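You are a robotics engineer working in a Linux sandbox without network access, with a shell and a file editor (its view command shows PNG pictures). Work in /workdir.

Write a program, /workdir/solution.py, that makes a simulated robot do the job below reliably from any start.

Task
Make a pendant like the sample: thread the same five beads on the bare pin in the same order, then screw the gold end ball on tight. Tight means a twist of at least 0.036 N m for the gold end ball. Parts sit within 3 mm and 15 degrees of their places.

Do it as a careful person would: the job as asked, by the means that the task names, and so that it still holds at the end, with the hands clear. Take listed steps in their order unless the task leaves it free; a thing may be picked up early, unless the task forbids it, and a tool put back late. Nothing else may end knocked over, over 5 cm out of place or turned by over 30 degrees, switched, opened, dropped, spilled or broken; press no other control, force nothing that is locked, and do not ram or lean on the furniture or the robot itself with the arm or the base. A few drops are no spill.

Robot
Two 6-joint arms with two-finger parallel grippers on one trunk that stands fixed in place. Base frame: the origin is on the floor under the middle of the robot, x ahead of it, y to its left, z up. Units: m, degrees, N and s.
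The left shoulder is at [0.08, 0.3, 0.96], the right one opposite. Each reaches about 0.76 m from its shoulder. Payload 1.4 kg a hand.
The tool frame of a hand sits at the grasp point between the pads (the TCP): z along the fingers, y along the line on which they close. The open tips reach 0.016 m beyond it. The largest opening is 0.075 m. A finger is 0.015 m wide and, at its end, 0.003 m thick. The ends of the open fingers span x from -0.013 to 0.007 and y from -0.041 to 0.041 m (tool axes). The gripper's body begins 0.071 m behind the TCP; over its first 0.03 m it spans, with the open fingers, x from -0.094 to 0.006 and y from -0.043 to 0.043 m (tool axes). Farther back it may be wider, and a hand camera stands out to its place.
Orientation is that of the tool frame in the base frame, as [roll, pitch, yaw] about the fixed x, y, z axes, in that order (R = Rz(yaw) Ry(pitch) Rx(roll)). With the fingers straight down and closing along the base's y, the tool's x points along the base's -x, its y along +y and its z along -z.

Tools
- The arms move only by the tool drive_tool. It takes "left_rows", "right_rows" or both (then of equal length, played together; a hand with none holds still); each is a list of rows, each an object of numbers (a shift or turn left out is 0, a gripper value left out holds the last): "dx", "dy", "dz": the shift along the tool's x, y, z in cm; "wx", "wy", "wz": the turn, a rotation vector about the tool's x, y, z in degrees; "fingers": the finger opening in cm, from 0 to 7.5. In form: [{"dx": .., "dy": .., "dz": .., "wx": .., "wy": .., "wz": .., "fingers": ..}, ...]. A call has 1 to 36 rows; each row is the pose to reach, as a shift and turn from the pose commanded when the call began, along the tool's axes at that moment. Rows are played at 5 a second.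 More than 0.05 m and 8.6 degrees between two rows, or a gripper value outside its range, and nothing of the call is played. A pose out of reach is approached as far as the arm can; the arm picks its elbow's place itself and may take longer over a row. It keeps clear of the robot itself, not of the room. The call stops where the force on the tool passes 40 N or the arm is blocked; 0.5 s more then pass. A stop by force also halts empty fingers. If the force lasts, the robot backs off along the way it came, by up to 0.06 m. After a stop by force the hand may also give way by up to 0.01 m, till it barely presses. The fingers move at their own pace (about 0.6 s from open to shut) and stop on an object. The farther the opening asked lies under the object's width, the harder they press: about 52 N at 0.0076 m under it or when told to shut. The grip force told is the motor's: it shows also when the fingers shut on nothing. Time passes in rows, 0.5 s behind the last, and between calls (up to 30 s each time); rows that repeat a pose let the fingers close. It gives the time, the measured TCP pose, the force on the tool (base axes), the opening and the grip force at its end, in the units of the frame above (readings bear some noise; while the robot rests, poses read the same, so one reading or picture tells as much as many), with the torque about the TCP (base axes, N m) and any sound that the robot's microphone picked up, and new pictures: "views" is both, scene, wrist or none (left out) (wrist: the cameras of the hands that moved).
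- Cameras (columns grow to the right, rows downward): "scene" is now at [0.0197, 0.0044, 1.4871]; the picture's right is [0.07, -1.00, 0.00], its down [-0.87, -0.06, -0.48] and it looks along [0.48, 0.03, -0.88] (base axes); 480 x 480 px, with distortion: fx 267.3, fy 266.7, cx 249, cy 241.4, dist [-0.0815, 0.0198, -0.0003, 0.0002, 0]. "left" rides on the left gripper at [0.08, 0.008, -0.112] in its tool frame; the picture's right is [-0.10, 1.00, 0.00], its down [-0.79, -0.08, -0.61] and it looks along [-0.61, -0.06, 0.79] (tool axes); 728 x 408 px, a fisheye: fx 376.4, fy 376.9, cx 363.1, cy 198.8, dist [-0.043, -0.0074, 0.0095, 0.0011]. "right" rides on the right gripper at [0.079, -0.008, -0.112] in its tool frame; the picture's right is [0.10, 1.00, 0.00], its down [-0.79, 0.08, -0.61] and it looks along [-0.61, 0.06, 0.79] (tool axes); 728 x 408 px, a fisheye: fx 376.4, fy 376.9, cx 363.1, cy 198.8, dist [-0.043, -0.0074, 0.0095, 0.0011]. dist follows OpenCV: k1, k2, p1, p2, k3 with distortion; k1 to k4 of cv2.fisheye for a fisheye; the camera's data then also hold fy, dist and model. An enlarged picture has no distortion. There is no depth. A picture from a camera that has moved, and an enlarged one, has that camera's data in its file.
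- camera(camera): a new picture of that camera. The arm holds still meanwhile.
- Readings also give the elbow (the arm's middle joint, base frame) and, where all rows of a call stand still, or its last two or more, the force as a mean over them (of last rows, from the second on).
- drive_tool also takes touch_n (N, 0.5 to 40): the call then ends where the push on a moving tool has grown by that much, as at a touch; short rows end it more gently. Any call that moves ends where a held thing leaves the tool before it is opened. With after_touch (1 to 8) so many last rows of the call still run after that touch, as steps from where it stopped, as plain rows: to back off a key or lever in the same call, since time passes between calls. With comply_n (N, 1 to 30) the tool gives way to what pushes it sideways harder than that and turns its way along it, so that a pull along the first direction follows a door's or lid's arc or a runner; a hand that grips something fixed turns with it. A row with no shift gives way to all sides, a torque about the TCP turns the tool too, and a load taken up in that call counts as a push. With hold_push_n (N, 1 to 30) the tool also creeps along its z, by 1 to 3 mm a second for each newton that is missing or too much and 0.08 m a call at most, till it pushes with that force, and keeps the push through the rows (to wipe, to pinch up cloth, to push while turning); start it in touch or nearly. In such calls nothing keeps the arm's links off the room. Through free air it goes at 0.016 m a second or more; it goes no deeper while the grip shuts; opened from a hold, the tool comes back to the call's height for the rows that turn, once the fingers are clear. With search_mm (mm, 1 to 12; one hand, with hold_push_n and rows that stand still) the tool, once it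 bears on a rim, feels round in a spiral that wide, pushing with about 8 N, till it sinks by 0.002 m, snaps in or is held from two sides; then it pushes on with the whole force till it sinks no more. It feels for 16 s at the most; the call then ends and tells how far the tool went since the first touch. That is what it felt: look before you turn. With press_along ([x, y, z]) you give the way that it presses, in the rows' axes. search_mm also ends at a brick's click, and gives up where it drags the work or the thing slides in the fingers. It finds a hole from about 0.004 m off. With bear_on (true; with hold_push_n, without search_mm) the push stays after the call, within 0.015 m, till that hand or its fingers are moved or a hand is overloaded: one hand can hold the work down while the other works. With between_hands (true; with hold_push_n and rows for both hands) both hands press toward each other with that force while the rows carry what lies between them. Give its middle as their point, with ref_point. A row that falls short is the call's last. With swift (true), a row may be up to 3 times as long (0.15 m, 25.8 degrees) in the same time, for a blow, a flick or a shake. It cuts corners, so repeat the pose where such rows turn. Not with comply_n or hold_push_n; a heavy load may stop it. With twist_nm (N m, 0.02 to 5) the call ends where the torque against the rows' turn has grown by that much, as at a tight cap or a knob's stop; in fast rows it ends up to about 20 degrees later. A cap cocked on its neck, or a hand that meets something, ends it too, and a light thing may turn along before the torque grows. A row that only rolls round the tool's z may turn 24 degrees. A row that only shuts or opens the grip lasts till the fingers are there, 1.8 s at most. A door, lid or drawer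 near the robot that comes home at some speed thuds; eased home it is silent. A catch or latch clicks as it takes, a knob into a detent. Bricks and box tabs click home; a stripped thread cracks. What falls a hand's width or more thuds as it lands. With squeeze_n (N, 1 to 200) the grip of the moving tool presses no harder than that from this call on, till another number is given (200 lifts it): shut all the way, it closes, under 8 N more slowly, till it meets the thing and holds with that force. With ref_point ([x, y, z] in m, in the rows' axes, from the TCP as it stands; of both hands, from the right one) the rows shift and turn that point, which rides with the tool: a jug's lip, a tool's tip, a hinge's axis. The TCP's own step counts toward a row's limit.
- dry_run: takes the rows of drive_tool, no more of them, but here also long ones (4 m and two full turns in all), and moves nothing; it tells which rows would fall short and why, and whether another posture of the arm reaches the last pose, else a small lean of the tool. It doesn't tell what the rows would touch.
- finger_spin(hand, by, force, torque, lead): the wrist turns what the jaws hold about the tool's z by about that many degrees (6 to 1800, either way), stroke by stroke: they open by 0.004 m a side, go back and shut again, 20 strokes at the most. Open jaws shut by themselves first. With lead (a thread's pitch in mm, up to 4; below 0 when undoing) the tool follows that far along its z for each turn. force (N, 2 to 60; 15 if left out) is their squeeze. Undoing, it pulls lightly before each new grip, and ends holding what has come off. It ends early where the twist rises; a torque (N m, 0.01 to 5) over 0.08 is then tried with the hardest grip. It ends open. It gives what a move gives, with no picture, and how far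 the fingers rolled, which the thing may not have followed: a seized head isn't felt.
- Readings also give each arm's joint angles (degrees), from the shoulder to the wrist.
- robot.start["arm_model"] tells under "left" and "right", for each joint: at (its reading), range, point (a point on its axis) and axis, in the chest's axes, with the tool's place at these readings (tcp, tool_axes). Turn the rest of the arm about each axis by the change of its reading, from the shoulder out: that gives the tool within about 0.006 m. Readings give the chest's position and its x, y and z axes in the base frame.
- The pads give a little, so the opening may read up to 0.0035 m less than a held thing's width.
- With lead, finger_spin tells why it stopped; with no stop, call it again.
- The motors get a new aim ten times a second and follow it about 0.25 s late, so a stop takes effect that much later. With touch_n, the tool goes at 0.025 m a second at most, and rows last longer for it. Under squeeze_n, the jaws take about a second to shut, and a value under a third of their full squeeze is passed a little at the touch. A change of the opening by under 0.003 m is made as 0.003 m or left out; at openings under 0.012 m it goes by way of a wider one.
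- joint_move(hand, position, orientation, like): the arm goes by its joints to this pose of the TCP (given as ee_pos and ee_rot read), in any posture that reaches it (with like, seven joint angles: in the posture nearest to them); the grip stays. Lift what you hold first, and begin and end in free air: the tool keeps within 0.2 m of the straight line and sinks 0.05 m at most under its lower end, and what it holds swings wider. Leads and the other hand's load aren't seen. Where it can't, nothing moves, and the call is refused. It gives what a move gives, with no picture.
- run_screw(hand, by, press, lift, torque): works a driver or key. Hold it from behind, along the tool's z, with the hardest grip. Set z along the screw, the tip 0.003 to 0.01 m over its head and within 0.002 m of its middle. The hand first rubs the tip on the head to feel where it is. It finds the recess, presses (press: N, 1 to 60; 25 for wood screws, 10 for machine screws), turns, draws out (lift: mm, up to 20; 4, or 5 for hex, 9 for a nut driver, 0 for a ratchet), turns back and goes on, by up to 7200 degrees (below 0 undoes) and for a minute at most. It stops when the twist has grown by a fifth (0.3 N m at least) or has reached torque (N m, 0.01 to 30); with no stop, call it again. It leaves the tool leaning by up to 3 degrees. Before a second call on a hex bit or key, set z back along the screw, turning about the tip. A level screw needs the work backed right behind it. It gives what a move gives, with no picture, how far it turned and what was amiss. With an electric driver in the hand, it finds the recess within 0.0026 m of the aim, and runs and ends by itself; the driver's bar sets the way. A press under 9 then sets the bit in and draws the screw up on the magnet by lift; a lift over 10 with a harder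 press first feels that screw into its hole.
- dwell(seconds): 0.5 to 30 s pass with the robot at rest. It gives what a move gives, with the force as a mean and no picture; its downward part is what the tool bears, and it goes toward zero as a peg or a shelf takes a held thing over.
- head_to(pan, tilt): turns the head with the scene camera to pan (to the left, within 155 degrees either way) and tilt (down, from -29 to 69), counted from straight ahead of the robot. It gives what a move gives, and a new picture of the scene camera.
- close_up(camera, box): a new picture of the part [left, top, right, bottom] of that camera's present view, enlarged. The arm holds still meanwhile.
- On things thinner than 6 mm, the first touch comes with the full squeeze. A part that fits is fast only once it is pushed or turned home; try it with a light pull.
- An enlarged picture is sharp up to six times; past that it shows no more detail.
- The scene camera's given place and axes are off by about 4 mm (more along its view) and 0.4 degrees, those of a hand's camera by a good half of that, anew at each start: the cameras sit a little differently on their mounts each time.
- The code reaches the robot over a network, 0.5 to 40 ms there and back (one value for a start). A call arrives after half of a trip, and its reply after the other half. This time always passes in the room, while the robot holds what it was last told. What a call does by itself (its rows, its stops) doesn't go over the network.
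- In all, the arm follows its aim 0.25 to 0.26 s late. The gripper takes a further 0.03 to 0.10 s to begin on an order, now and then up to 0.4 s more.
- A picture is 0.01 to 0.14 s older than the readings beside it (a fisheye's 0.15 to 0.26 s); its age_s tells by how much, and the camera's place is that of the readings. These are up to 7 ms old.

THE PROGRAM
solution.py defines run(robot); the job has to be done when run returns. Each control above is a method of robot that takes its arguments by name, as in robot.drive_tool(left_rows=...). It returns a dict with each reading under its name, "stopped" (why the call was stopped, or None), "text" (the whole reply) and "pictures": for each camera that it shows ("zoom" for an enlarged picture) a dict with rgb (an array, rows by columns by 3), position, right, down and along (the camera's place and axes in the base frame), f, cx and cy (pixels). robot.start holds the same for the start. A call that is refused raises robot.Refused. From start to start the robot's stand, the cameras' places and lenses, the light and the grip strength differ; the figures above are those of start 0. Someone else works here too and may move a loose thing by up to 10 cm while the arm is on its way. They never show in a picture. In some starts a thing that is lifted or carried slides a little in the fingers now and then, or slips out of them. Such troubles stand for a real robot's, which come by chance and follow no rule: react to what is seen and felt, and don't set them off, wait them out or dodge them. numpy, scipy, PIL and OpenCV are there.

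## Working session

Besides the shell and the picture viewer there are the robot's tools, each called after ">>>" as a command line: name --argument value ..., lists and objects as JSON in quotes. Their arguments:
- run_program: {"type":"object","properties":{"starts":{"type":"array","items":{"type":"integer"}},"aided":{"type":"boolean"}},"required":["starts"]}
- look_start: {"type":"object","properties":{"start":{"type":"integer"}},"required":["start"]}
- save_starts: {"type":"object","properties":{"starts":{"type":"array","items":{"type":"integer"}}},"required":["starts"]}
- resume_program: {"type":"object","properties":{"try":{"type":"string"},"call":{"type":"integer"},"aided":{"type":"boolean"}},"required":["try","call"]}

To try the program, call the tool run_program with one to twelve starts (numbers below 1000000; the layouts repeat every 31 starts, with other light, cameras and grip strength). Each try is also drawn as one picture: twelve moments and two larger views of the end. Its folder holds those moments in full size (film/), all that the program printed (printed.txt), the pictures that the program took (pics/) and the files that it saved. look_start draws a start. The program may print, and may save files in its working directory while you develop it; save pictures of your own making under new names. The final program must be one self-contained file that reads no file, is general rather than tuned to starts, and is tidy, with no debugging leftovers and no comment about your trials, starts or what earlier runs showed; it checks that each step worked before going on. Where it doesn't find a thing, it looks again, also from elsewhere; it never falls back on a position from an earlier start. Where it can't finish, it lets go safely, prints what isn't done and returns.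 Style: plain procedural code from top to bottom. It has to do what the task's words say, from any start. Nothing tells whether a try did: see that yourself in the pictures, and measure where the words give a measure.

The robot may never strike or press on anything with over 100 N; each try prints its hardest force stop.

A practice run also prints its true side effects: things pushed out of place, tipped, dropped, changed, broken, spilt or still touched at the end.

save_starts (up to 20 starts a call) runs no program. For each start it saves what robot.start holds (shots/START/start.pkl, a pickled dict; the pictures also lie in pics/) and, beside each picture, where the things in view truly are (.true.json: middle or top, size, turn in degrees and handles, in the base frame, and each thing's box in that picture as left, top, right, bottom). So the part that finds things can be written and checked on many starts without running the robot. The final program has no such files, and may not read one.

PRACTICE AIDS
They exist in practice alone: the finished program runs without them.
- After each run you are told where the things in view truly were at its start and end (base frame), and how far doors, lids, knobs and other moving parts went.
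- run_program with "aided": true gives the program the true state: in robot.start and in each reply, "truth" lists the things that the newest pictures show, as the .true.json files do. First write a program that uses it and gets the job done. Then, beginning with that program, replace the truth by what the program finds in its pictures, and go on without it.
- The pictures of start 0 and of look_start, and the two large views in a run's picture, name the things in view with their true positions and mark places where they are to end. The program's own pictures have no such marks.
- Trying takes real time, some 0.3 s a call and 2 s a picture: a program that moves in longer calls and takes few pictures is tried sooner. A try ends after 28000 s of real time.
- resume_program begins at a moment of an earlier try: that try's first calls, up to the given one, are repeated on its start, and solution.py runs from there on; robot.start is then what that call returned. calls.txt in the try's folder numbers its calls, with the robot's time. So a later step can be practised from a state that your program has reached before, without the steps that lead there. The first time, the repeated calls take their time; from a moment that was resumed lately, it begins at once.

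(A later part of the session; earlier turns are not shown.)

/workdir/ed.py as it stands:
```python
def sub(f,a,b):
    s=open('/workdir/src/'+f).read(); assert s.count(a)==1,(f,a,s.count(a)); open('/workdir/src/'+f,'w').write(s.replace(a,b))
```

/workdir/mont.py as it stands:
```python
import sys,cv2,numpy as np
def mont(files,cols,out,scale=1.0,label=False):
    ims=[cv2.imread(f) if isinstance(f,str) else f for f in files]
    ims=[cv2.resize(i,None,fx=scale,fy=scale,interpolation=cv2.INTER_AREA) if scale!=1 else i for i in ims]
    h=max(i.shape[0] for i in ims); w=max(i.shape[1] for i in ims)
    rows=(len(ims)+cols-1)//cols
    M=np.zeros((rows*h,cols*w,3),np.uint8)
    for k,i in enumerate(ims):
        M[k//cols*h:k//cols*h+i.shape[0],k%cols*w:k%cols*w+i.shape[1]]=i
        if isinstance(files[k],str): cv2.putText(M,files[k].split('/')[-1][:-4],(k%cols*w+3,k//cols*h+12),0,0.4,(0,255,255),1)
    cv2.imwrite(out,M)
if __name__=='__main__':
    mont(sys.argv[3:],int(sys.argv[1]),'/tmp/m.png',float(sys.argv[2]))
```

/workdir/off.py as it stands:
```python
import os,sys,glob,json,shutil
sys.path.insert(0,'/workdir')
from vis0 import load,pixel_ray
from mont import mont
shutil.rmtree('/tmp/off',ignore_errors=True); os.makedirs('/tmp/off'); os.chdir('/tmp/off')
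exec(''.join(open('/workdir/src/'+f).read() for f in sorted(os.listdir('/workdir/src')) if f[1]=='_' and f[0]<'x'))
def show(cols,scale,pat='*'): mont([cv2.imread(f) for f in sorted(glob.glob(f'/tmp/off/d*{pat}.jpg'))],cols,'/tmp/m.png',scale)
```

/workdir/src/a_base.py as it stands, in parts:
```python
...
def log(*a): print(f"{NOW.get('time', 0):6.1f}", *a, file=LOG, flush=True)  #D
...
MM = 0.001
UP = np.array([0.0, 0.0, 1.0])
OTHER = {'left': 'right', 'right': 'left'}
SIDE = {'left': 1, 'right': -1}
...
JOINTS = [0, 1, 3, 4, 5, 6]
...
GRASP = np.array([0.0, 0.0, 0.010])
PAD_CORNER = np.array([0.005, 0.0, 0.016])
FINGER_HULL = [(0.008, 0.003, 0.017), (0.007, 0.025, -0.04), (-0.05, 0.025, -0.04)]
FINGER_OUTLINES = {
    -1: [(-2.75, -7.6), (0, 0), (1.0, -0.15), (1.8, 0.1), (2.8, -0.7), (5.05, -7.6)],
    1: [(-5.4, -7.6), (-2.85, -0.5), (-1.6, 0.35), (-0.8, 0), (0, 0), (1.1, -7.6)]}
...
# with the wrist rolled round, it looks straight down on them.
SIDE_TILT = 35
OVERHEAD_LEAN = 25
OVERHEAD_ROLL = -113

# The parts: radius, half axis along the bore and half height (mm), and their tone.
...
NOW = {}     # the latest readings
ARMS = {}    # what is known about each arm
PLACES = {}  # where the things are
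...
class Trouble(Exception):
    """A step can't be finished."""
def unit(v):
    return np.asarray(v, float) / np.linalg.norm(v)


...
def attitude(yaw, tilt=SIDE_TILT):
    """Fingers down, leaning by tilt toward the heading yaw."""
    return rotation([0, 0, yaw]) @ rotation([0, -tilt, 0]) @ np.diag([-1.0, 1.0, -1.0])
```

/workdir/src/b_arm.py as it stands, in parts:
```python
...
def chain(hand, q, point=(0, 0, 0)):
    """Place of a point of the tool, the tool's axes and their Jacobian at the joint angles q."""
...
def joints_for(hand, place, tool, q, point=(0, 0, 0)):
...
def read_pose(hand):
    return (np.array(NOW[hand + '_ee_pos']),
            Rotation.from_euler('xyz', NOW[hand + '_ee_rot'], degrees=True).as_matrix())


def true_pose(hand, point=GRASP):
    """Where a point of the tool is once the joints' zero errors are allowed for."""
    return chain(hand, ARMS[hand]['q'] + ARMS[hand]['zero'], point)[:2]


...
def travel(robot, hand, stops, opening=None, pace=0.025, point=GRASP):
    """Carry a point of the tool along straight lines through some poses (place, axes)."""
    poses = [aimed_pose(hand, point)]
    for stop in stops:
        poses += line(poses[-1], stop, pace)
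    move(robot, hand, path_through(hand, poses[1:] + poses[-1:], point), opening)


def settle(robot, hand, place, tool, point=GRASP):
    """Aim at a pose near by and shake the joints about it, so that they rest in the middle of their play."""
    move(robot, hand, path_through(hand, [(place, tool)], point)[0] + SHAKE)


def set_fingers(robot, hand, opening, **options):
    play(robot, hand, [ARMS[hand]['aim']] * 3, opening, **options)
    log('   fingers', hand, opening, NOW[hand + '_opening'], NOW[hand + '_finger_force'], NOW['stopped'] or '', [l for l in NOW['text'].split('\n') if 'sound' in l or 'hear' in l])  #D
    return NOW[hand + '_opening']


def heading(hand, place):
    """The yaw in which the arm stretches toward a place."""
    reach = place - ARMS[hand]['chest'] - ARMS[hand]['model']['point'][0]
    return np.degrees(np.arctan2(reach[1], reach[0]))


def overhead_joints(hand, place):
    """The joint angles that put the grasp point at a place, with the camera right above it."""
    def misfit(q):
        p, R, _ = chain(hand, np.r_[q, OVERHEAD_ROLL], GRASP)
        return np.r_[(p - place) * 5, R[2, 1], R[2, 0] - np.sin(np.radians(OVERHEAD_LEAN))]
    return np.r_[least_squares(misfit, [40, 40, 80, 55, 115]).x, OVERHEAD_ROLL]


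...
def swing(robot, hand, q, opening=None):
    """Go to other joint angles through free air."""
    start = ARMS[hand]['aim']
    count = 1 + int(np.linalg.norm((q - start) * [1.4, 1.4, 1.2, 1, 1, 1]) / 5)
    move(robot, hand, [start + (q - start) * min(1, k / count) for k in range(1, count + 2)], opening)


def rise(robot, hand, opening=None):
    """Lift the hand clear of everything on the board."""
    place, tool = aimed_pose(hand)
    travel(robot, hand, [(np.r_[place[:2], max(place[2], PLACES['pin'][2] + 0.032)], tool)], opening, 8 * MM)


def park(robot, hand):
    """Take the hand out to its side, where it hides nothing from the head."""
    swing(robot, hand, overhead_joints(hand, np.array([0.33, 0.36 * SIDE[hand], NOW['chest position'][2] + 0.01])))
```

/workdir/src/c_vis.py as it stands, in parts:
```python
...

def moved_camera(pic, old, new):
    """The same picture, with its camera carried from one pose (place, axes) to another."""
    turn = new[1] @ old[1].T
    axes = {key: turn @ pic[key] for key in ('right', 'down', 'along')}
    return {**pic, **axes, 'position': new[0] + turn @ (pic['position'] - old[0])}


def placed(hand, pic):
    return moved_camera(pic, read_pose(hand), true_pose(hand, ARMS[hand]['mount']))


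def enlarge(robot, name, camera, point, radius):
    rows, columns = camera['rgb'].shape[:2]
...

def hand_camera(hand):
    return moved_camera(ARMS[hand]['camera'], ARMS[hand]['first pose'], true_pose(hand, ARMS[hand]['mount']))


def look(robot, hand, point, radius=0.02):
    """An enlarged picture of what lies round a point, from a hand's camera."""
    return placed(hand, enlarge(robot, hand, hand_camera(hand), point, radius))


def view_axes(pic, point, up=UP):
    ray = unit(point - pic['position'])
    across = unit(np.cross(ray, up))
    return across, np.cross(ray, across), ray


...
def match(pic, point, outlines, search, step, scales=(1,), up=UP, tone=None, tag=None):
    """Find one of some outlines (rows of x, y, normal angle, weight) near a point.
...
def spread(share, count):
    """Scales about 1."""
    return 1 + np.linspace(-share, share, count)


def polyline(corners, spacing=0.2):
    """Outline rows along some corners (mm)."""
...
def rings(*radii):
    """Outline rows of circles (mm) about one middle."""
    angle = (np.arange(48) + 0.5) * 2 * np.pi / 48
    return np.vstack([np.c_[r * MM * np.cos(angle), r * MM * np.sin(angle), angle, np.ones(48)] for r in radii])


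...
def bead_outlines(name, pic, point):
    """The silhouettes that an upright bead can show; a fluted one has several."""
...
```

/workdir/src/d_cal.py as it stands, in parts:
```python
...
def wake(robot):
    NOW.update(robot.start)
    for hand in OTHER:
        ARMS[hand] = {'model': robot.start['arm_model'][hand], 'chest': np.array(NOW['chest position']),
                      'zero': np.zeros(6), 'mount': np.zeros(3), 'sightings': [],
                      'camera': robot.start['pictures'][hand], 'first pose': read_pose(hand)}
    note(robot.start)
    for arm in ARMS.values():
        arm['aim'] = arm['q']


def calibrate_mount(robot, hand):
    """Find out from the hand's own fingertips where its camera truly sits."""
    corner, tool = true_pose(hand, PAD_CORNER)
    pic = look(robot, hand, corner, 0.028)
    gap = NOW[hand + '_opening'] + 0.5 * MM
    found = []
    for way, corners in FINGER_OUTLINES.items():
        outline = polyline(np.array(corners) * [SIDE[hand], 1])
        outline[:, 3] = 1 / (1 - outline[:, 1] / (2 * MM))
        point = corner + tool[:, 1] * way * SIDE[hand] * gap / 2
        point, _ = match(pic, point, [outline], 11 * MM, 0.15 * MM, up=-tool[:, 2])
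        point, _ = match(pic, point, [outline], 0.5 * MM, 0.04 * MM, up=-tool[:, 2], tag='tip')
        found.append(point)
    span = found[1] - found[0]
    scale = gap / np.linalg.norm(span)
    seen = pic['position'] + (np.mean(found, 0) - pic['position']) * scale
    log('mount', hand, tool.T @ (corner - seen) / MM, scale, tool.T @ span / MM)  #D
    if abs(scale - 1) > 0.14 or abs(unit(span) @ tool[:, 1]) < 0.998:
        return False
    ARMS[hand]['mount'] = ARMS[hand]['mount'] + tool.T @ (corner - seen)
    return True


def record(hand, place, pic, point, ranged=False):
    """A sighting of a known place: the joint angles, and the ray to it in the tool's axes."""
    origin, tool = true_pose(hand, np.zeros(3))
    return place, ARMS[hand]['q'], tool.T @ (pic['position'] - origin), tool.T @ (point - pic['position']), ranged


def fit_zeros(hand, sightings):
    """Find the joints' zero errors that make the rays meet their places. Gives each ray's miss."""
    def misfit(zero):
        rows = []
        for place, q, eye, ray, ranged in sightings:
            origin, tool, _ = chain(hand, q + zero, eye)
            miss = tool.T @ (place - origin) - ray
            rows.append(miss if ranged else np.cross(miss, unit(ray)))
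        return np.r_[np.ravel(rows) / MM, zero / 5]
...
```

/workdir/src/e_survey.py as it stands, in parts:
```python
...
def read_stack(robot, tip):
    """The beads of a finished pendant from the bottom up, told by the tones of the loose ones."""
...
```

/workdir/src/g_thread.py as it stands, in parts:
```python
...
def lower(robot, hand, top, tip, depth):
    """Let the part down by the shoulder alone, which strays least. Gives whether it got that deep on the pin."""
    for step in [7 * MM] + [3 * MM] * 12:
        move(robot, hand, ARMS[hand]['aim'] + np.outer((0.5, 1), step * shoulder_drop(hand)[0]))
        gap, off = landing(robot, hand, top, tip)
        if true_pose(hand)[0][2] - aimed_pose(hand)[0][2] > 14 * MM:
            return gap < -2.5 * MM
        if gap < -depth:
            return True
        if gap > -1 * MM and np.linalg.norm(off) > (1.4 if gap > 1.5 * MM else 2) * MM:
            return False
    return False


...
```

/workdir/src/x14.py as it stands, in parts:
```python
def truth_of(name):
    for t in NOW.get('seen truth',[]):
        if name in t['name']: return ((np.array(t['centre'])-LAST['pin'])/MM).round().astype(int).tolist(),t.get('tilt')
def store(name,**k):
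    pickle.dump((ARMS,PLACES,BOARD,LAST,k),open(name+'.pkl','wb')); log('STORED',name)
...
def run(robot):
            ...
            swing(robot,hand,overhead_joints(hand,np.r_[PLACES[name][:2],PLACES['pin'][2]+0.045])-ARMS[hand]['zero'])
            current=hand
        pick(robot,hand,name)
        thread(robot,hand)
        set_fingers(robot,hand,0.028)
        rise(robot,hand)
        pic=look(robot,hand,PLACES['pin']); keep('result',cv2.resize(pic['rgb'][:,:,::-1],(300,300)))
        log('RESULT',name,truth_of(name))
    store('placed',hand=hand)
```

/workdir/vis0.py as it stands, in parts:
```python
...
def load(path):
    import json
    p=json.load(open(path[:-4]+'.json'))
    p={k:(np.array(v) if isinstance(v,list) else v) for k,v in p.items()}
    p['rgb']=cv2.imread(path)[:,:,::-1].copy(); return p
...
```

```bash
cd /workdir/runs; grep -h mount 033*/dbg.txt 029*/dbg.txt 027*/dbg.txt 025*/dbg.txt| cut -c1-100; python3 - <<'EOF'
import cv2,sys,glob
sys.path.insert(0,'/workdir')
from mont import mont
ims=[]
for s in (5,6):
    ims+=sorted(glob.glob(f'033_start{s}/d00[1-4]*'))
    ims+=[cv2.resize(cv2.imread(f'033_start{s}/pics/{k}_zoom.png'),(300,300)) for k in('002','006')]
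mont(ims,6,'/tmp/m.png',0.85)
EOF
```

```text
   1.6 mount left [-2.23 -0.04 -2.94] 1.009559349987596 [ 0.19 33.68  0.05]
  10.2 mount right [ 0.9  -1.18 -1.66] 1.0128981621726465 [  0.06 -34.26   0.29]
   1.6 mount left [-0.61 -1.64 -1.46] 1.0058693189828627 [ 0.42 33.8  -0.22]
  10.1 mount right [ 4.23 -0.11 -3.51] 1.03447556387091 [  0.23 -33.83   0.04]
   9.6 mount right [ 3.98 -0.2  -3.86] 1.0356258661140367 [  0.32 -33.8    0.12]
   1.6 mount left [ 0.37  1.42 -0.02] 1.0019726617528952 [-0.12 33.93  0.3 ]
   1.6 mount left [-0.12 -1.44  0.87] 0.9940926793777409 [ 0.11 35.11 -0.31]
  10.0 mount right [ 0.98 -3.27  1.12] 0.9980155803546472 [ -0.23 -34.56   0.76]
   1.6 mount left [ 2.68 -0.59 -1.54] 1.0177188719120003 [ 0.29 34.29 -0.06]
  10.0 mount right [ 4.17 -1.83 -2.97] 1.031737243922481 [ -0.25 -33.63   0.21]
   1.6 mount left [-0.6  -1.64 -1.35] 1.00527373864777 [ 0.39 33.82 -0.24]
  10.2 mount right [ 4.16 -0.16 -3.57] 1.0346000137273077 [  0.17 -33.83   0.02]
   1.6 mount left [0.37 1.23 0.09] 1.0012660074867803 [-0.03 33.95  0.3 ]
  10.3 mount right [-4.62 -0.8   1.82] 0.9745345103382695 [ -0.14 -35.91   0.24]
   1.6 mount left [-2.31  0.06 -2.9 ] 1.0090896837366352 [ 0.21 33.69  0.09]
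  10.2 mount right [ 0.81 -1.19 -1.67] 1.0126490362630407 [  0.05 -34.27   0.29]
```

View /tmp/m.png

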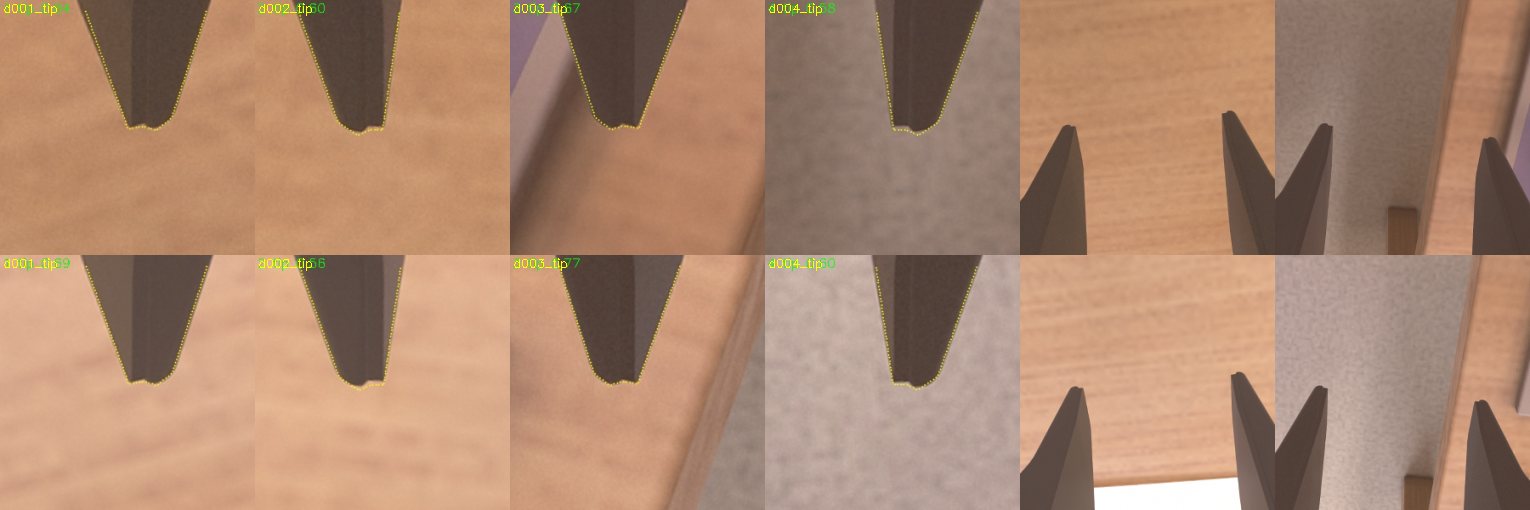

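```bash
cd /workdir; grep -n "gripped\|fingers.* 0 " runs/033_start6/dbg.txt | cut -c1-120; grep "held" runs/033_start6/dbg.txt | sed 's/.*held//' | awk 'NR%8==1' | cut -c1-24 | tr '\n' ' '; cat > t_grip.py <<'EOF'
exec(open('/workdir/off.py').read())
import json
run='/workdir/runs/033_start6'
A,PL,B,L,k=pickle.load(open(run+'/placed.pkl','rb'))
calls=open(run+'/calls.txt').read().split('\n')
print(calls[-12][:300])
z=sorted(glob.glob(run+'/pics/*zoom.png'))
print(open(z[-3][:-3]+'json').read()[:600])
mont([cv2.imread(f) for f in (z[-17],z[-16],z[-3],run+'/pics/006_zoom.png')],4,'/tmp/m.png',0.55)
EOF
python3 t_grip.py
```

```text
62:  67.2    fingers left 0 0.0146 9.9  []
63:  67.2   gripped [-1.61 -0.79 10.03] ([30, 110, -72], 0)
84: 122.5    fingers right 0 0.0135 13.7  []
85: 122.5   gripped [ 0.8  -2.25  9.8 ] ([-50, -110, -73], 0)
110: 183.8    fingers right 0 0.0161 13.3  []
111: 183.8   gripped [-1.12 -2.4  10.43] ([-45, 155, -71], 0)
141: 261.5    fingers left 0 0.0146 11.0  []
142: 261.5   gripped [ 0.45 -0.24 10.91] ([30, 155, -72], 0)
183: 368.0    fingers right 0 0.0127 11.6  []
184: 368.0   gripped [-0.66 -1.67 10.42] ([-45, 65, -73], 0)
203: 412.1    fingers right 0 0.0129 11.9  []
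204: 412.1   gripped [ 0.12 -2.06 10.74] ([-50, -155, -70], 0)
 [-1.66 -0.39 10.01] 0.5  [-1.71 -0.35  9.99] 0.5  [ 1.45 -3.06 10.11] 0.5  [-1.   -3.27 10.49] 0.5  [-1.04 -3.39 10.46] 0.5  [ 0.33 -0.42 10.85] 0.5  [ 0.32 -0.54 10.85] 0.5  [ 0.49 -0.29 10.92] 0.5  [-0.88 -3.32 10.31] 0.5  [-0.86 -3.17 10.32] 0.5  [ 0.78 -3.04 11.05] 0.5 320 439.8 s drive_tool
{"position": [0.3898, -0.0378, 1.0488], "right": [-0.1837, -0.983, 0.0066], "down": [-0.9608, 0.181, 0.21], "along": [-0.2077, 0.0322, -0.9777], "f": 2204.9, "cx": 475.7, "cy": 553.0, "age_s": 0.168}
```

View /tmp/m.png

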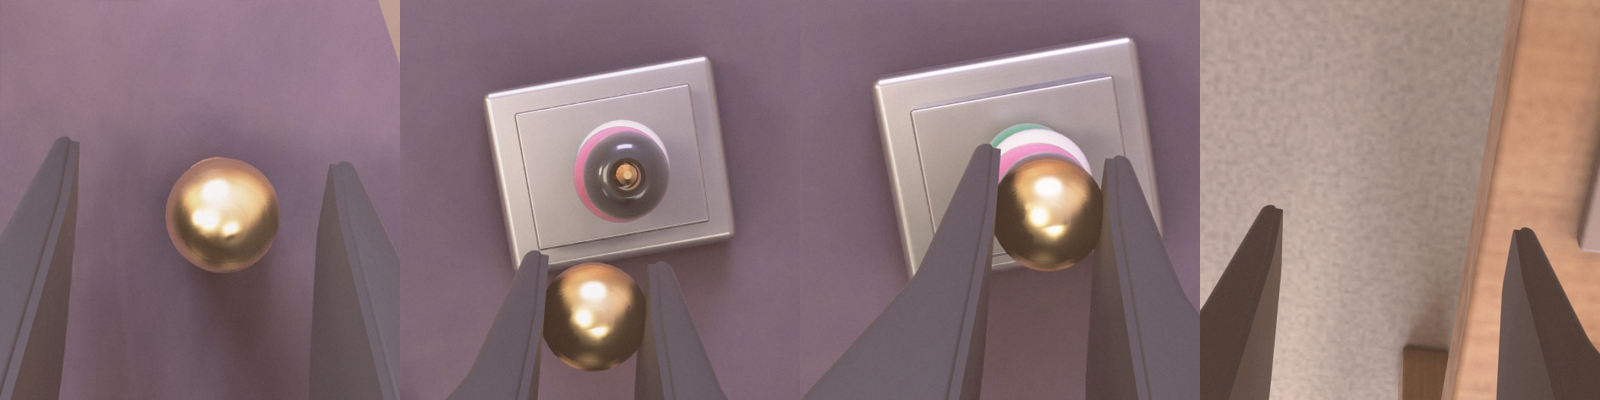

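```bash
cd /workdir; cat > t_grip.py <<'EOF'
exec(open('/workdir/off.py').read())
import json
def zoom(f):
    d=json.load(open(f[:-3]+'json')); d={k:(np.array(v) if isinstance(v,list) else v) for k,v in d.items()}; d['rgb']=cv2.imread(f)[:,:,::-1]; return d
run='/workdir/runs/033_start6'
A,PL,B,L,k=pickle.load(open(run+'/placed.pkl','rb'))
hand='right'; arm=A[hand]; cam=arm['camera']; p0,R0=arm['first pose']
C=np.array([cam[k] for k in('right','down','along')])@R0; c=R0.T@(cam['position']-p0)
print('cam in tool',c/MM,C)
z=sorted(glob.glob(run+'/pics/*zoom.png'))
for f,gap in ((run+'/pics/006_zoom.png',0.0345),(z[-18],0.0305),(z[-17],0.0305),(z[-16],0.0134),(z[-3],0.0134)):
    pic=zoom(f); print(f[-12:],pic['f'],pic['cx'],pic['cy'],pic['rgb'].shape)
    pic.update(position=c,right=C[0],down=C[1],along=C[2]); found=[]
    for way, corners in FINGER_OUTLINES.items():
        outline = polyline(np.array(corners) * [SIDE[hand], 1]); outline[:, 3] = 1 / (1 - outline[:, 1] / (2 * MM))
        point = PAD_CORNER + np.array([0,1,0]) * way * SIDE[hand] * gap / 2
        point, _ = match(pic, point, [outline], 6 * MM, 0.15 * MM, up=-UP)
        point, sc = match(pic, point, [outline], 0.5 * MM, 0.04 * MM, up=-UP, tag='tip')
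        found.append(point)
    print('   ',np.array(found).ravel()/MM,np.mean(found,0)/MM,round(sc,2))
EOF
python3 t_grip.py
```

```text
cam in tool [  78.74   -6.34 -112.09] [[ 0.1   1.    0.  ]
 [-0.79  0.08 -0.61]
 [-0.61  0.06  0.79]]
006_zoom.png 1824.7 374.9 626.0 (728, 728, 3)
    [  3.64  16.78  15.29   3.84 -17.12  15.34] [ 3.74 -0.17 15.32] 0.6
329_zoom.png 2210.9 407.9 559.0 (728, 728, 3)
    [  3.61  15.07  15.22   3.74 -15.33  15.26] [ 3.68 -0.13 15.24] 0.53
331_zoom.png 2210.9 389.1 552.6 (728, 728, 3)
    [  3.61  15.07  15.22   3.73 -15.32  15.26] [ 3.67 -0.12 15.24] 0.55
337_zoom.png 2094.4 376.0 732.6 (728, 728, 3)
    [ 3.74  6.51 15.29  3.94 -6.75 15.38] [ 3.84 -0.12 15.33] 0.35
364_zoom.png 2204.9 475.7 553.0 (728, 728, 3)
    [ 3.69  6.56 15.25  3.94 -6.75 15.38] [ 3.81 -0.09 15.32] 0.44
```

```bash
cd /workdir; cat >> t_grip.py <<'EOF'
print('mount',arm['mount']/MM)
for f in (z[-18],z[-17],z[-16],z[-3]):
    pic=zoom(f); pic.update(position=c+arm['mount'],right=C[0],down=C[1],along=C[2])
    p,sc=match(pic,GRASP,[rings(7.05)],6*MM,0.1*MM,spread(0.05,11),up=-UP); print(p/MM,sc)
EOF
python3 t_grip.py | tail -5; grep -A8 "HAND gold" runs/033_start6/dbg.txt | cut -c1-150
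```

```text
mount [ 4.23 -0.11 -3.51]
[-3.8   1.88 16.89] 0.7546288371086121
[1.12 2.49 8.79] 0.7401410937309265
[ 0.23 -0.22 10.17] 0.6006239056587219
[ 0.16 -0.11 10.11] 0.604863166809082
 398.9 HAND gold right
 402.7 pick gold miss [ -4.37  -3.75 -38.36] 5.28 score 0.7 vs map [-3.56 -3.47] size 1.8
 406.9 pick gold miss [ 0.24  1.12 -9.59] -1.11 score 0.71 vs map [-3.9  -2.87] size 1.4
 409.6 pick gold miss [ 0.55  0.12 -0.65] -0.35 score 0.72 vs map [-4.32 -2.27] size 1.2
 412.1    fingers right 0 0.0129 11.9  []
 412.1   gripped [ 0.12 -2.06 10.74] ([-50, -155, -70], 0)
 419.2 pin gold top [-1.11 -0.33] 0.72 z -1.2 lean [ 0.64 -0.1 ] 0.64
 422.4   gap 11.2 off [ 2.13 -1.22] lag 0.2 holder 0.72 [ 1.12 -1.77] held [ 0.54 -3.12 10.94] 0.56 ([-1, 2, 21], 5)
 425.2   gap 6.8 off [0.7  0.81] lag -1.5 holder 0.74 [ 0.99 -1.  ] held [ 0.9  -3.52 11.1 ] 0.57 ([0, 0, 16], 5)
```

```bash
cd /workdir
python3 - <<'EOF'
from ed import sub
sub('c_vis.py','''def moved_camera(pic, old, new):
    """The same picture, with its camera carried from one pose (place, axes) to another."""
    turn = new[1] @ old[1].T
    axes = {key: turn @ pic[key] for key in ('right', 'down', 'along')}
    return {**pic, **axes, 'position': new[0] + turn @ (pic['position'] - old[0])}


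def placed(hand, pic):
    return moved_camera(pic, read_pose(hand), true_pose(hand, ARMS[hand]['mount']))
''','''def placed(hand, pic):
    """A hand's picture, with its camera where the arm's corrected model has it."""
    eye, tool = true_pose(hand, ARMS[hand]['eye'])
    return {**pic, 'position': eye, **{key: tool @ axis for key, axis in ARMS[hand]['view'].items()}}
''')
sub('c_vis.py','''def hand_camera(hand):
    return moved_camera(ARMS[hand]['camera'], ARMS[hand]['first pose'], true_pose(hand, ARMS[hand]['mount']))


''','')
sub('c_vis.py',"hand_camera(hand), point","placed(hand, robot.start['pictures'][hand]), point")
sub('c_vis.py',"robot.start['pictures'][hand]","ARMS[hand]['camera']")
sub('d_cal.py','''        ARMS[hand] = {'model': robot.start['arm_model'][hand], 'chest': np.array(NOW['chest position']),
                      'zero': np.zeros(6), 'mount': np.zeros(3), 'sightings': [],
                      'camera': robot.start['pictures'][hand], 'first pose': read_pose(hand)}
''','''        camera, (origin, tool) = robot.start['pictures'][hand], read_pose(hand)
        ARMS[hand] = {'model': robot.start['arm_model'][hand], 'chest': np.array(NOW['chest position']),
                      'zero': np.zeros(6), 'camera': camera, 'eye': tool.T @ (camera['position'] - origin),
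                      'view': {key: tool.T @ camera[key] for key in ('right', 'down', 'along')}}
''')
sub('d_cal.py',"ARMS[hand]['mount'] = ARMS[hand]['mount'] + tool.T","ARMS[hand]['eye'] = ARMS[hand]['eye'] + tool.T")
sub('d_cal.py','''    origin, tool = true_pose(hand, np.zeros(3))
    return place, ARMS[hand]['q'], tool.T @ (pic['position'] - origin), tool.T @ (point - pic['position']), ranged
''','''    return place, ARMS[hand]['q'], true_pose(hand)[1].T @ (point - pic['position']), ranged
''')
sub('d_cal.py','''        for place, q, eye, ray, ranged in sightings:
            origin, tool, _ = chain(hand, q + zero, eye)
            miss = tool.T @ (place - origin) - ray
''','''        for place, q, ray, ranged in sightings:
            eye, tool, _ = chain(hand, q + zero, ARMS[hand]['eye'])
            miss = tool.T @ (place - eye) - ray
''')
sub('g_thread.py','> 14 * MM:','> 11 * MM:')
EOF
cat > src/h_screw.py <<'EOF'


# ---------------------------------------------------------------- screwing

def sight_ball(robot, hand, ball, search):
    """Look at the ball on the pin from the side. Gives the picture and the point of the ray to it."""
    pic = look(robot, hand, ball)
    seen, score = match(pic, ball, bead_outlines('gold', pic, ball), search, 0.2 * MM, spread(0.04, 5))
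    seen, score = match(pic, seen, bead_outlines('gold', pic, seen), 0.6 * MM, 0.08 * MM, spread(0.03, 7), tag='ball')
    log('   ball', round(score, 2), np.array(view_axes(pic, ball)) @ (seen - ball) / MM, truth_of('gold'), truth_of('bare'))  #D
    if score < 0.25:
        raise Trouble('the gold ball is not on the pin')
    return pic, pic['position'] + unit(seen - pic['position']) * np.linalg.norm(ball - pic['position'])


def face_ball(robot, hand, ball, yaw):
    """Change to the posture that can turn about the pin, and fit the arm's model to it."""
    arm = ARMS[hand]
    tool = attitude(yaw)
    swing(robot, hand, joints_for(hand, ball + 0.06 * UP, tool, SIDE_JOINTS, GRASP) - arm['zero'], 0.04)
    for turn, height in ((0, 0.02), (STROKE, 0.012), (-STROKE, 0.012), (0, 0.012)):
        travel(robot, hand, [(ball + height * UP, attitude(yaw + turn))])
        arm['sightings'] += [record(hand, ball, *sight_ball(robot, hand, ball, 15 * MM))] * 2
        fit_zeros(hand, arm['sightings'])


def stroke(robot, hand, ball, yaw, aim, squeeze):
    """Grip the ball, turn it clockwise and let go. Gives the aim for the next grip and the twist that was felt."""
    tool = attitude(yaw + STROKE)
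    travel(robot, hand, [(aim, tool)], 0.026)
    for k in range(12):
        settle(robot, hand, aim, tool)
        miss = sight_ball(robot, hand, ball, 6 * MM)[1] - true_pose(hand, BALL_GRASP)[0]
        log('   miss', miss / MM, round(miss @ tool[:, 1] / MM, 1))  #D
        aim = aim + 0.5 * miss
        if np.linalg.norm(miss[:2]) < (1.5 + 0.1 * k) * MM and abs(miss[2]) < 2.5 * MM:
            break
    if set_fingers(robot, hand, 0, squeeze_n=squeeze) < 8 * MM:
        raise Trouble('the fingers missed the gold ball')
    twists = []
    for turn in np.linspace(STROKE, -STROKE, 5)[1:]:
        travel(robot, hand, [(aim - 5 * MM * UP, attitude(yaw + turn))], pace=2 * MM)
        twists.append(NOW[hand + '_moment'][2])
        if turn in (0, -STROKE): sight_ball(robot, hand, ball, 8 * MM)  #D
    log('twist', squeeze, twists, NOW[hand + '_wrist_force'], (true_pose(hand, BALL_GRASP)[0] - ball) / MM)  #D
    set_fingers(robot, hand, 0.026)
    return aim, np.mean(twists)


def screw(robot, hand):
    """Turn the ball stroke by stroke, till the fingers slip on it at several times the twist asked for."""
    ball = PLACES['pin'] + 1 * MM * UP
    yaw = heading(hand, ball)
    face_ball(robot, hand, ball, yaw)
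    aim, twists = ball, []
    for k in range(40):
        aim, twist = stroke(robot, hand, ball, yaw, aim, 10 if k < 4 else 25)
        twists.append(twist)
        log('STROKE', k, round(twist, 3))  #D
        if k > 5 and min(twists[-2:]) > np.median(twists[:-2]) + 0.06:
            return
    raise Trouble('the gold ball did not come tight')
EOF
python3 - <<'EOF'
from ed import sub
sub('a_base.py',"SIDE_TILT = 35\n","SIDE_TILT = 35\nSIDE_JOINTS = np.array([30.0, 40, 80, 55, 90, 0])\nSTROKE = 40\n")
sub('a_base.py',"PAD_CORNER =","BALL_GRASP = np.array([0.0, 0.0, 0.011])\nPAD_CORNER =")
sub('x14.py',"    store('placed',hand=hand)\n","    store('placed',hand=hand)\n    screw(robot,hand)\n    rise(robot,hand); park(robot,hand)\n    print(read_stack(robot,PLACES['pin']))\n")
EOF
./mk.sh x14.py; cat > t_swing.py <<'EOF'
exec(open('/workdir/off.py').read())
class R: pass
r=R(); r.start=pickle.load(open('/workdir/shots/0/start.pkl','rb')); wake(r)
for xy in ((425,0),(475,50),(425,50),(425,-150),(475,-100),(425,-50),(375,-50),(525,0),(475,0)):
    PLACES['pin']=pin=np.r_[xy,896]*MM
    for hand in OTHER:
        try:
            q0=overhead_joints(hand,pin+0.032*UP); yaw=heading(hand,pin)
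            q1=joints_for(hand,pin+0.06*UP,attitude(yaw),SIDE_JOINTS,GRASP)
            P=np.array([chain(hand,q0+(q1-q0)*s,GRASP)[0]-pin for s in np.linspace(0,1,11)])/MM
            Q=np.array([joints_for(hand,pin,attitude(yaw+t),q1,GRASP) for t in (-40,0,40)])
            print(xy,hand,'minz',P[:,2].min().round(),'maxxy',np.linalg.norm(P[:,:2],axis=1).max().round(),Q.min(0).round(),Q.max(0).round())
        except Trouble as e: print(xy,hand,e)
print(np.array(ARMS['left']['model']['range'])[JOINTS].tolist())
EOF
python3 t_swing.py
```

```text
(425, 0) left minz 32.0 maxxy 23.0 [ 34.  23.  89.  24.  66. -40.] [ 45.  29.  98.  37. 114.  40.]
(425, 0) right minz 32.0 maxxy 23.0 [ 34.  23.  89.  24.  66. -40.] [ 45.  29.  98.  37. 114.  40.]
(475, 50) left minz 32.0 maxxy 23.0 [ 26.  26.  85.  25.  66. -40.] [ 37.  31.  94.  38. 114.  40.]
(475, 50) right minz 32.0 maxxy 22.0 [ 35.  39.  60.  32.  66. -39.] [ 45.  46.  74.  47. 114.  39.]
(425, 50) left minz 32.0 maxxy 23.0 [ 28.  17.  98.  21.  66. -40.] [ 41.  22. 107.  34. 114.  40.]
(425, 50) right minz 32.0 maxxy 23.0 [ 39.  30.  77.  27.  66. -40.] [ 49.  36.  88.  41. 114.  40.]
(425, -150) left minz 30.0 maxxy 22.0 [ 46.  49.  34.  40.  66. -39.] [ 55.  60.  56.  59. 114.  39.]
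(425, -150) right minz 32.0 maxxy 23.0 [ 15.   7. 111.  19.  65. -41.] [ 29.  13. 119.  31. 115.  41.]
(475, -100) left minz 31.0 maxxy 22.0 [ 39.  48.  37.  39.  66. -39.] [ 48.  59.  58.  57. 114.  39.]
(475, -100) right minz 32.0 maxxy 23.0 [ 20.  21.  92.  23.  66. -40.] [ 32.  26. 102.  35. 114.  40.]
(425, -50) left minz 32.0 maxxy 23.0 [ 39.  30.  77.  27.  66. -40.] [ 49.  36.  88.  41. 114.  40.]
(425, -50) right minz 32.0 maxxy 23.0 [ 28.  17.  98.  21.  66. -40.] [ 40.  22. 107.  34. 114.  40.]
(375, -50) left minz 32.0 maxxy 23.0 [ 42.  23.  89.  23.  66. -40.] [ 54.  28.  99.  36. 114.  40.]
(375, -50) right minz 32.0 maxxy 23.0 [ 32.   9. 109.  19.  65. -41.] [ 45.  14. 117.  31. 115.  41.]
(525, 0) left minz 32.0 maxxy 22.0 [ 28.  42.  55.  34.  66. -39.] [ 38.  49.  69.  50. 114.  39.]
(525, 0) right minz 32.0 maxxy 22.0 [ 28.  42.  55.  34.  66. -39.] [ 38.  49.  69.  50. 114.  39.]
(475, 0) left minz 32.0 maxxy 23.0 [ 31.  32.  74.  28.  66. -39.] [ 41.  38.  85.  42. 114.  39.]
(475, 0) right minz 32.0 maxxy 23.0 [ 31.  32.  74.  28.  66. -39.] [ 41.  38.  85.  42. 114.  39.]
[[-148.0, 173.0], [-88.0, 118.0], [2.0, 175.0], [-88.0, 88.0], [2.0, 178.0], [-118.0, 118.0]]
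```

>>> run_program --starts '[6,3]' --aided true

```text
start 6: the program crashed; ended at 338 s after 242 calls; force stops 0; side effects: none; picture: runs/034_start6/film.png
truly, at the start (base frame, m): green glass bead middle [0.405, 0.06, 0.824], turned -90.0 degrees; fluted silver bead middle [0.325, -0.16, 0.823], turned -90.0 degrees; white pearl bead middle [0.33, 0.105, 0.825], turned -90.0 degrees; pink glass bead middle [0.405, 0.105, 0.824], turned -90.0 degrees; black glass bead middle [0.33, 0.015, 0.823], turned -90.0 degrees; gold end ball middle [0.325, -0.205, 0.826], turned -90.0 degrees; sample pendant middle [0.425, -0.185, 0.861], turned -90.0 degrees; terminal enter key middle [0.551, -0.224, 0.827], slid to -0.0 (shut 0.0, open 0.002); terminal zero key middle [0.551, -0.2, 0.827], slid to -0.0 (shut 0.0, open 0.002); terminal nine key middle [0.572, -0.224, 0.827], slid to -0.0 (shut 0.0, open 0.002); terminal clear key middle [0.551, -0.176, 0.827], slid to -0.0 (shut 0.0, open 0.002); terminal eight key middle [0.572, -0.2, 0.827], slid to -0.0 (shut 0.0, open 0.002); red glass bead middle [0.325, -0.115, 0.823], turned -90.0 degrees; terminal six key middle [0.593, -0.224, 0.827], slid to -0.0 (shut 0.0, open 0.002); packing drawer middle [0.453, 0.2, 0.699], slid to 0.0 (shut 0.0, open 0.28); terminal seven key middle [0.572, -0.176, 0.827], slid to -0.0 (shut 0.0, open 0.002)
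truly, at the end (base frame, m): green glass bead middle [0.375, -0.05, 0.841], turned -100.0 degrees; fluted silver bead middle [0.375, -0.05, 0.851], turned -91.0 degrees; white pearl bead middle [0.375, -0.051, 0.862], turned -104.0 degrees; pink glass bead middle [0.375, -0.051, 0.874], turned -104.0 degrees; black glass bead middle [0.375, -0.05, 0.884], turned -99.0 degrees; gold end ball middle [0.325, -0.205, 0.826], turned -90.0 degrees; red glass bead middle [0.325, -0.115, 0.823], turned -90.0 degrees; sample pendant middle [0.425, -0.185, 0.861], turned -90.0 degrees; bead board middle [0.375, -0.05, 0.816], turned -90.0 degrees; bare pendant pin middle [0.375, -0.05, 0.857], turned -90.0 degrees; terminal zero key middle [0.551, -0.2, 0.827], slid to -0.0 (shut 0.0, open 0.002); terminal enter key middle [0.551, -0.224, 0.827], slid to -0.0 (shut 0.0, open 0.002); terminal clear key middle [0.551, -0.176, 0.827], slid to -0.0 (shut 0.0, open 0.002); terminal eight key middle [0.572, -0.2, 0.827], slid to -0.0 (shut 0.0, open 0.002); terminal nine key middle [0.572, -0.224, 0.827], slid to -0.0 (shut 0.0, open 0.002); terminal seven key middle [0.572, -0.176, 0.827], slid to -0.0 (shut 0.0, open 0.002)
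truly, parts that move: terminal enter key slides from 0 (shut) to 2 (open) mm: -0 at the start, -0 to -0 on the way, -0 at the end; terminal zero key slides from 0 (shut) to 2 (open) mm: -0 at the start, -0 to -0 on the way, -0 at the end; terminal nine key slides from 0 (shut) to 2 (open) mm: -0 at the start, -0 to -0 on the way, -0 at the end; terminal clear key slides from 0 (shut) to 2 (open) mm: -0 at the start, -0 to -0 on the way, -0 at the end; terminal eight key slides from 0 (shut) to 2 (open) mm: -0 at the start, -0 to -0 on the way, -0 at the end; terminal six key slides from 0 (shut) to 2 (open) mm: -0 at the start, -0 to -0 on the way, -0 at the end; packing drawer slides from 0 (shut) to 280 (open) mm: 0 at the start, 0 to 0 on the way, 0 at the end; terminal seven key slides from 0 (shut) to 2 (open) mm: -0 at the start, -0 to -0 on the way, -0 at the end
('green', 'silver', 'white', 'pink', 'black')
Traceback (most recent call last):
  File "solution.py", line 901, in run
    pick(robot,hand,name)
    ~~~~^^^^^^^^^^^^^^^^^
  File "solution.py", line 701, in pick
    raise Trouble(f'the {name} part is not where it was')
<run_path>.Trouble: the gold part is not where it was

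start 3: the program crashed; ended at 51 s after 20 calls; force stops 0; side effects: none; picture: runs/034_start3/film.png
truly, at the start (base frame, m): green glass bead middle [0.455, -0.04, 0.824], turned -90.0 degrees; fluted silver bead middle [0.375, -0.26, 0.823], turned -90.0 degrees; white pearl bead middle [0.38, 0.005, 0.825], turned -90.0 degrees; pink glass bead middle [0.455, 0.005, 0.824], turned -90.0 degrees; black glass bead middle [0.38, -0.085, 0.823], turned -90.0 degrees; gold end ball middle [0.375, -0.305, 0.826], turned -90.0 degrees; sample pendant middle [0.475, -0.285, 0.861], turned -90.0 degrees; red glass bead middle [0.375, -0.215, 0.823], turned -90.0 degrees; bare pendant pin middle [0.425, -0.15, 0.857], turned -90.0 degrees; bead board middle [0.425, -0.15, 0.816], turned -90.0 degrees; terminal zero key middle [0.601, -0.3, 0.827], slid to -0.0 (shut 0.0, open 0.002); terminal enter key middle [0.601, -0.324, 0.827], slid to -0.0 (shut 0.0, open 0.002); terminal clear key middle [0.601, -0.276, 0.827], slid to -0.0 (shut 0.0, open 0.002); terminal eight key middle [0.622, -0.3, 0.827], slid to -0.0 (shut 0.0, open 0.002); terminal nine key middle [0.622, -0.324, 0.827], slid to -0.0 (shut 0.0, open 0.002); terminal seven key middle [0.622, -0.276, 0.827], slid to -0.0 (shut 0.0, open 0.002)
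truly, at the end (base frame, m): green glass bead middle [0.455, -0.04, 0.824], turned -90.0 degrees; fluted silver bead middle [0.375, -0.26, 0.823], turned -90.0 degrees; white pearl bead middle [0.38, 0.005, 0.825], turned -90.0 degrees; pink glass bead middle [0.455, 0.005, 0.824], turned -90.0 degrees; black glass bead middle [0.38, -0.085, 0.823], turned -90.0 degrees; gold end ball middle [0.375, -0.305, 0.826], turned -90.0 degrees; bare pendant pin middle [0.425, -0.15, 0.857], turned -90.0 degrees; blue glass bead middle [0.38, -0.04, 0.824], turned -90.0 degrees; bead board middle [0.425, -0.15, 0.816], turned -90.0 degrees; sample pendant middle [0.475, -0.285, 0.861], turned -90.0 degrees; red glass bead middle [0.375, -0.215, 0.823], turned -90.0 degrees; guarantee card middle [0.65, -0.102, 0.8], turned -90.0 degrees; pink gift card middle [0.63, -0.185, 0.8], turned -2.0 degrees; terminal clear key middle [0.601, -0.276, 0.827], slid to -0.0 (shut 0.0, open 0.002); terminal enter key middle [0.601, -0.324, 0.827], slid to -0.0 (shut 0.0, open 0.002); terminal seven key middle [0.622, -0.276, 0.827], slid to -0.0 (shut 0.0, open 0.002)
truly, parts that move: terminal zero key slides from 0 (shut) to 2 (open) mm: -0 at the start, -0 to -0 on the way, -0 at the end; terminal enter key slides from 0 (shut) to 2 (open) mm: -0 at the start, -0 to -0 on the way, -0 at the end; terminal clear key slides from 0 (shut) to 2 (open) mm: -0 at the start, -0 to -0 on the way, -0 at the end; terminal eight key slides from 0 (shut) to 2 (open) mm: -0 at the start, -0 to -0 on the way, -0 at the end; terminal nine key slides from 0 (shut) to 2 (open) mm: -0 at the start, -0 to -0 on the way, -0 at the end; terminal seven key slides from 0 (shut) to 2 (open) mm: -0 at the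 start, -0 to -0 on the way, -0 at the end
('green', 'silver', 'white', 'pink', 'black')
Traceback (most recent call last):
  File "solution.py", line 893, in run
    register(robot,hand); current=hand
    ~~~~~~~~^^^^^^^^^^^^
  File "solution.py", line 564, in register
    travel(robot, hand, [over_pin(hand, 0.03)], 0.028)
    ~~~~~~^^^^^^^^^^^^^^^^^^^^^^^^^^^^^^^^^^^^^^^^^^^^
  File "solution.py", line 190, in travel
    move(robot, hand, path_through(hand, poses[1:] + poses[-1:], point), opening)
                      ~~~~~~~~~~~~^^^^^^^^^^^^^^^^^^^^^^^^^^^^^^^^^^^^^
  File "solution.py", line 172, in path_through
    q = joints_for(hand, place, tool, q, point)
  File "solution.py", line 118, in joints_for
    raise Trouble(f'the {hand} hand does not reach that far')
<run_path>.Trouble: the left hand does not reach that far
```

```bash
cd /workdir; python3 summ.py 034 s; for s in 6 3; do sed -n '/STORED placed/,$p' runs/034_start$s/dbg.txt | grep -v fingers | cut -c1-170 | head -34; grep "twist" runs/034_start$s/dbg.txt | cut -c8-120; done
```

```text
034_start3
   stack 0.43 [('geslwipnba', (0.33)), ('gewislpnba', (0.66)), ('gerdwipnba', (0.84))]
034_start6
   stack 0.36 [('geslwipnba', (0.41)), ('gewislpnba', (0.8)), ('gerdwipnba', (0.86))]
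  green left    picks  4 grip [-1.33 -0.52 10.15] t0       tilt 0.61/1   pin z-0.0 0.72  looks 10 fails 0 end  -9.1 gaperr  0.4 holder>=0.68 ([0, -1, -55], 0)
  silver right  picks  3 grip [-0.18  0.72 10.03] t0       tilt 0.63/2   pin z-0.6 0.68  looks 15 fails 1 end -11.3 gaperr -2.2 holder>=0.74 ([0, 0, -45], 0)
  white right   picks  7 grip [ 0.63 -0.52 10.58] t0       tilt 0.59/0   pin z-1.2 0.63  looks  7 fails 0 end  -8.6 gaperr  1.4 holder>=0.74 ([0, -1, -34], 0)
  pink left     picks  3 grip [ 0.07 -0.43  9.22] t0       tilt 0.6/1    pin z-0.6 0.66  looks 13 fails 0 end  -9.5 gaperr  1.2 holder>=0.70 ([0, -1, -22], 0)
  black right   picks  4 grip [ 0.93 -1.1   7.67] t0       tilt 0.57/1   pin z-1.8 0.6   looks 11 fails 0 end  -7.6 gaperr  0.6 holder>=0.76 ([0, 0, -12], 0)
```

```bash
cd /workdir/runs/034_start6; tail -5 dbg.txt | cut -c1-150; ls d*.jpg | tail -5; python3 ../../mont.py 4 0.8 $(ls d*.jpg | tail -3) $(ls pics/*zoom.png | tail -1); grep -h "pick gold" ../03[134]*/dbg.txt | awk '{print $(NF-7)}' | tr '\n' ' '
```

```text
 327.8 RESULT black ([0, 0, -12], 0)
 327.8 HAND gold right
 331.5 pick gold miss [ -2.9   -4.33 -38.77] 5.16 score 0.74 vs map [-3.38 -3.89] size 0.9
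 335.8 pick gold miss [ 0.96  1.5  -9.94] -1.77 score 0.73 vs map [-3.94 -3.62] size 1.5
 338.5 pick gold miss [ 3.7  -1.64  0.43] -0.14 score 0.17 vs map [-0.31 -4.11] size -6.9
d285_holder.jpg
d286_result.jpg
d287_gold.jpg
d288_gold.jpg
d289_gold.jpg
score score score score score score score score 0.76 score score score score score score score score 
```

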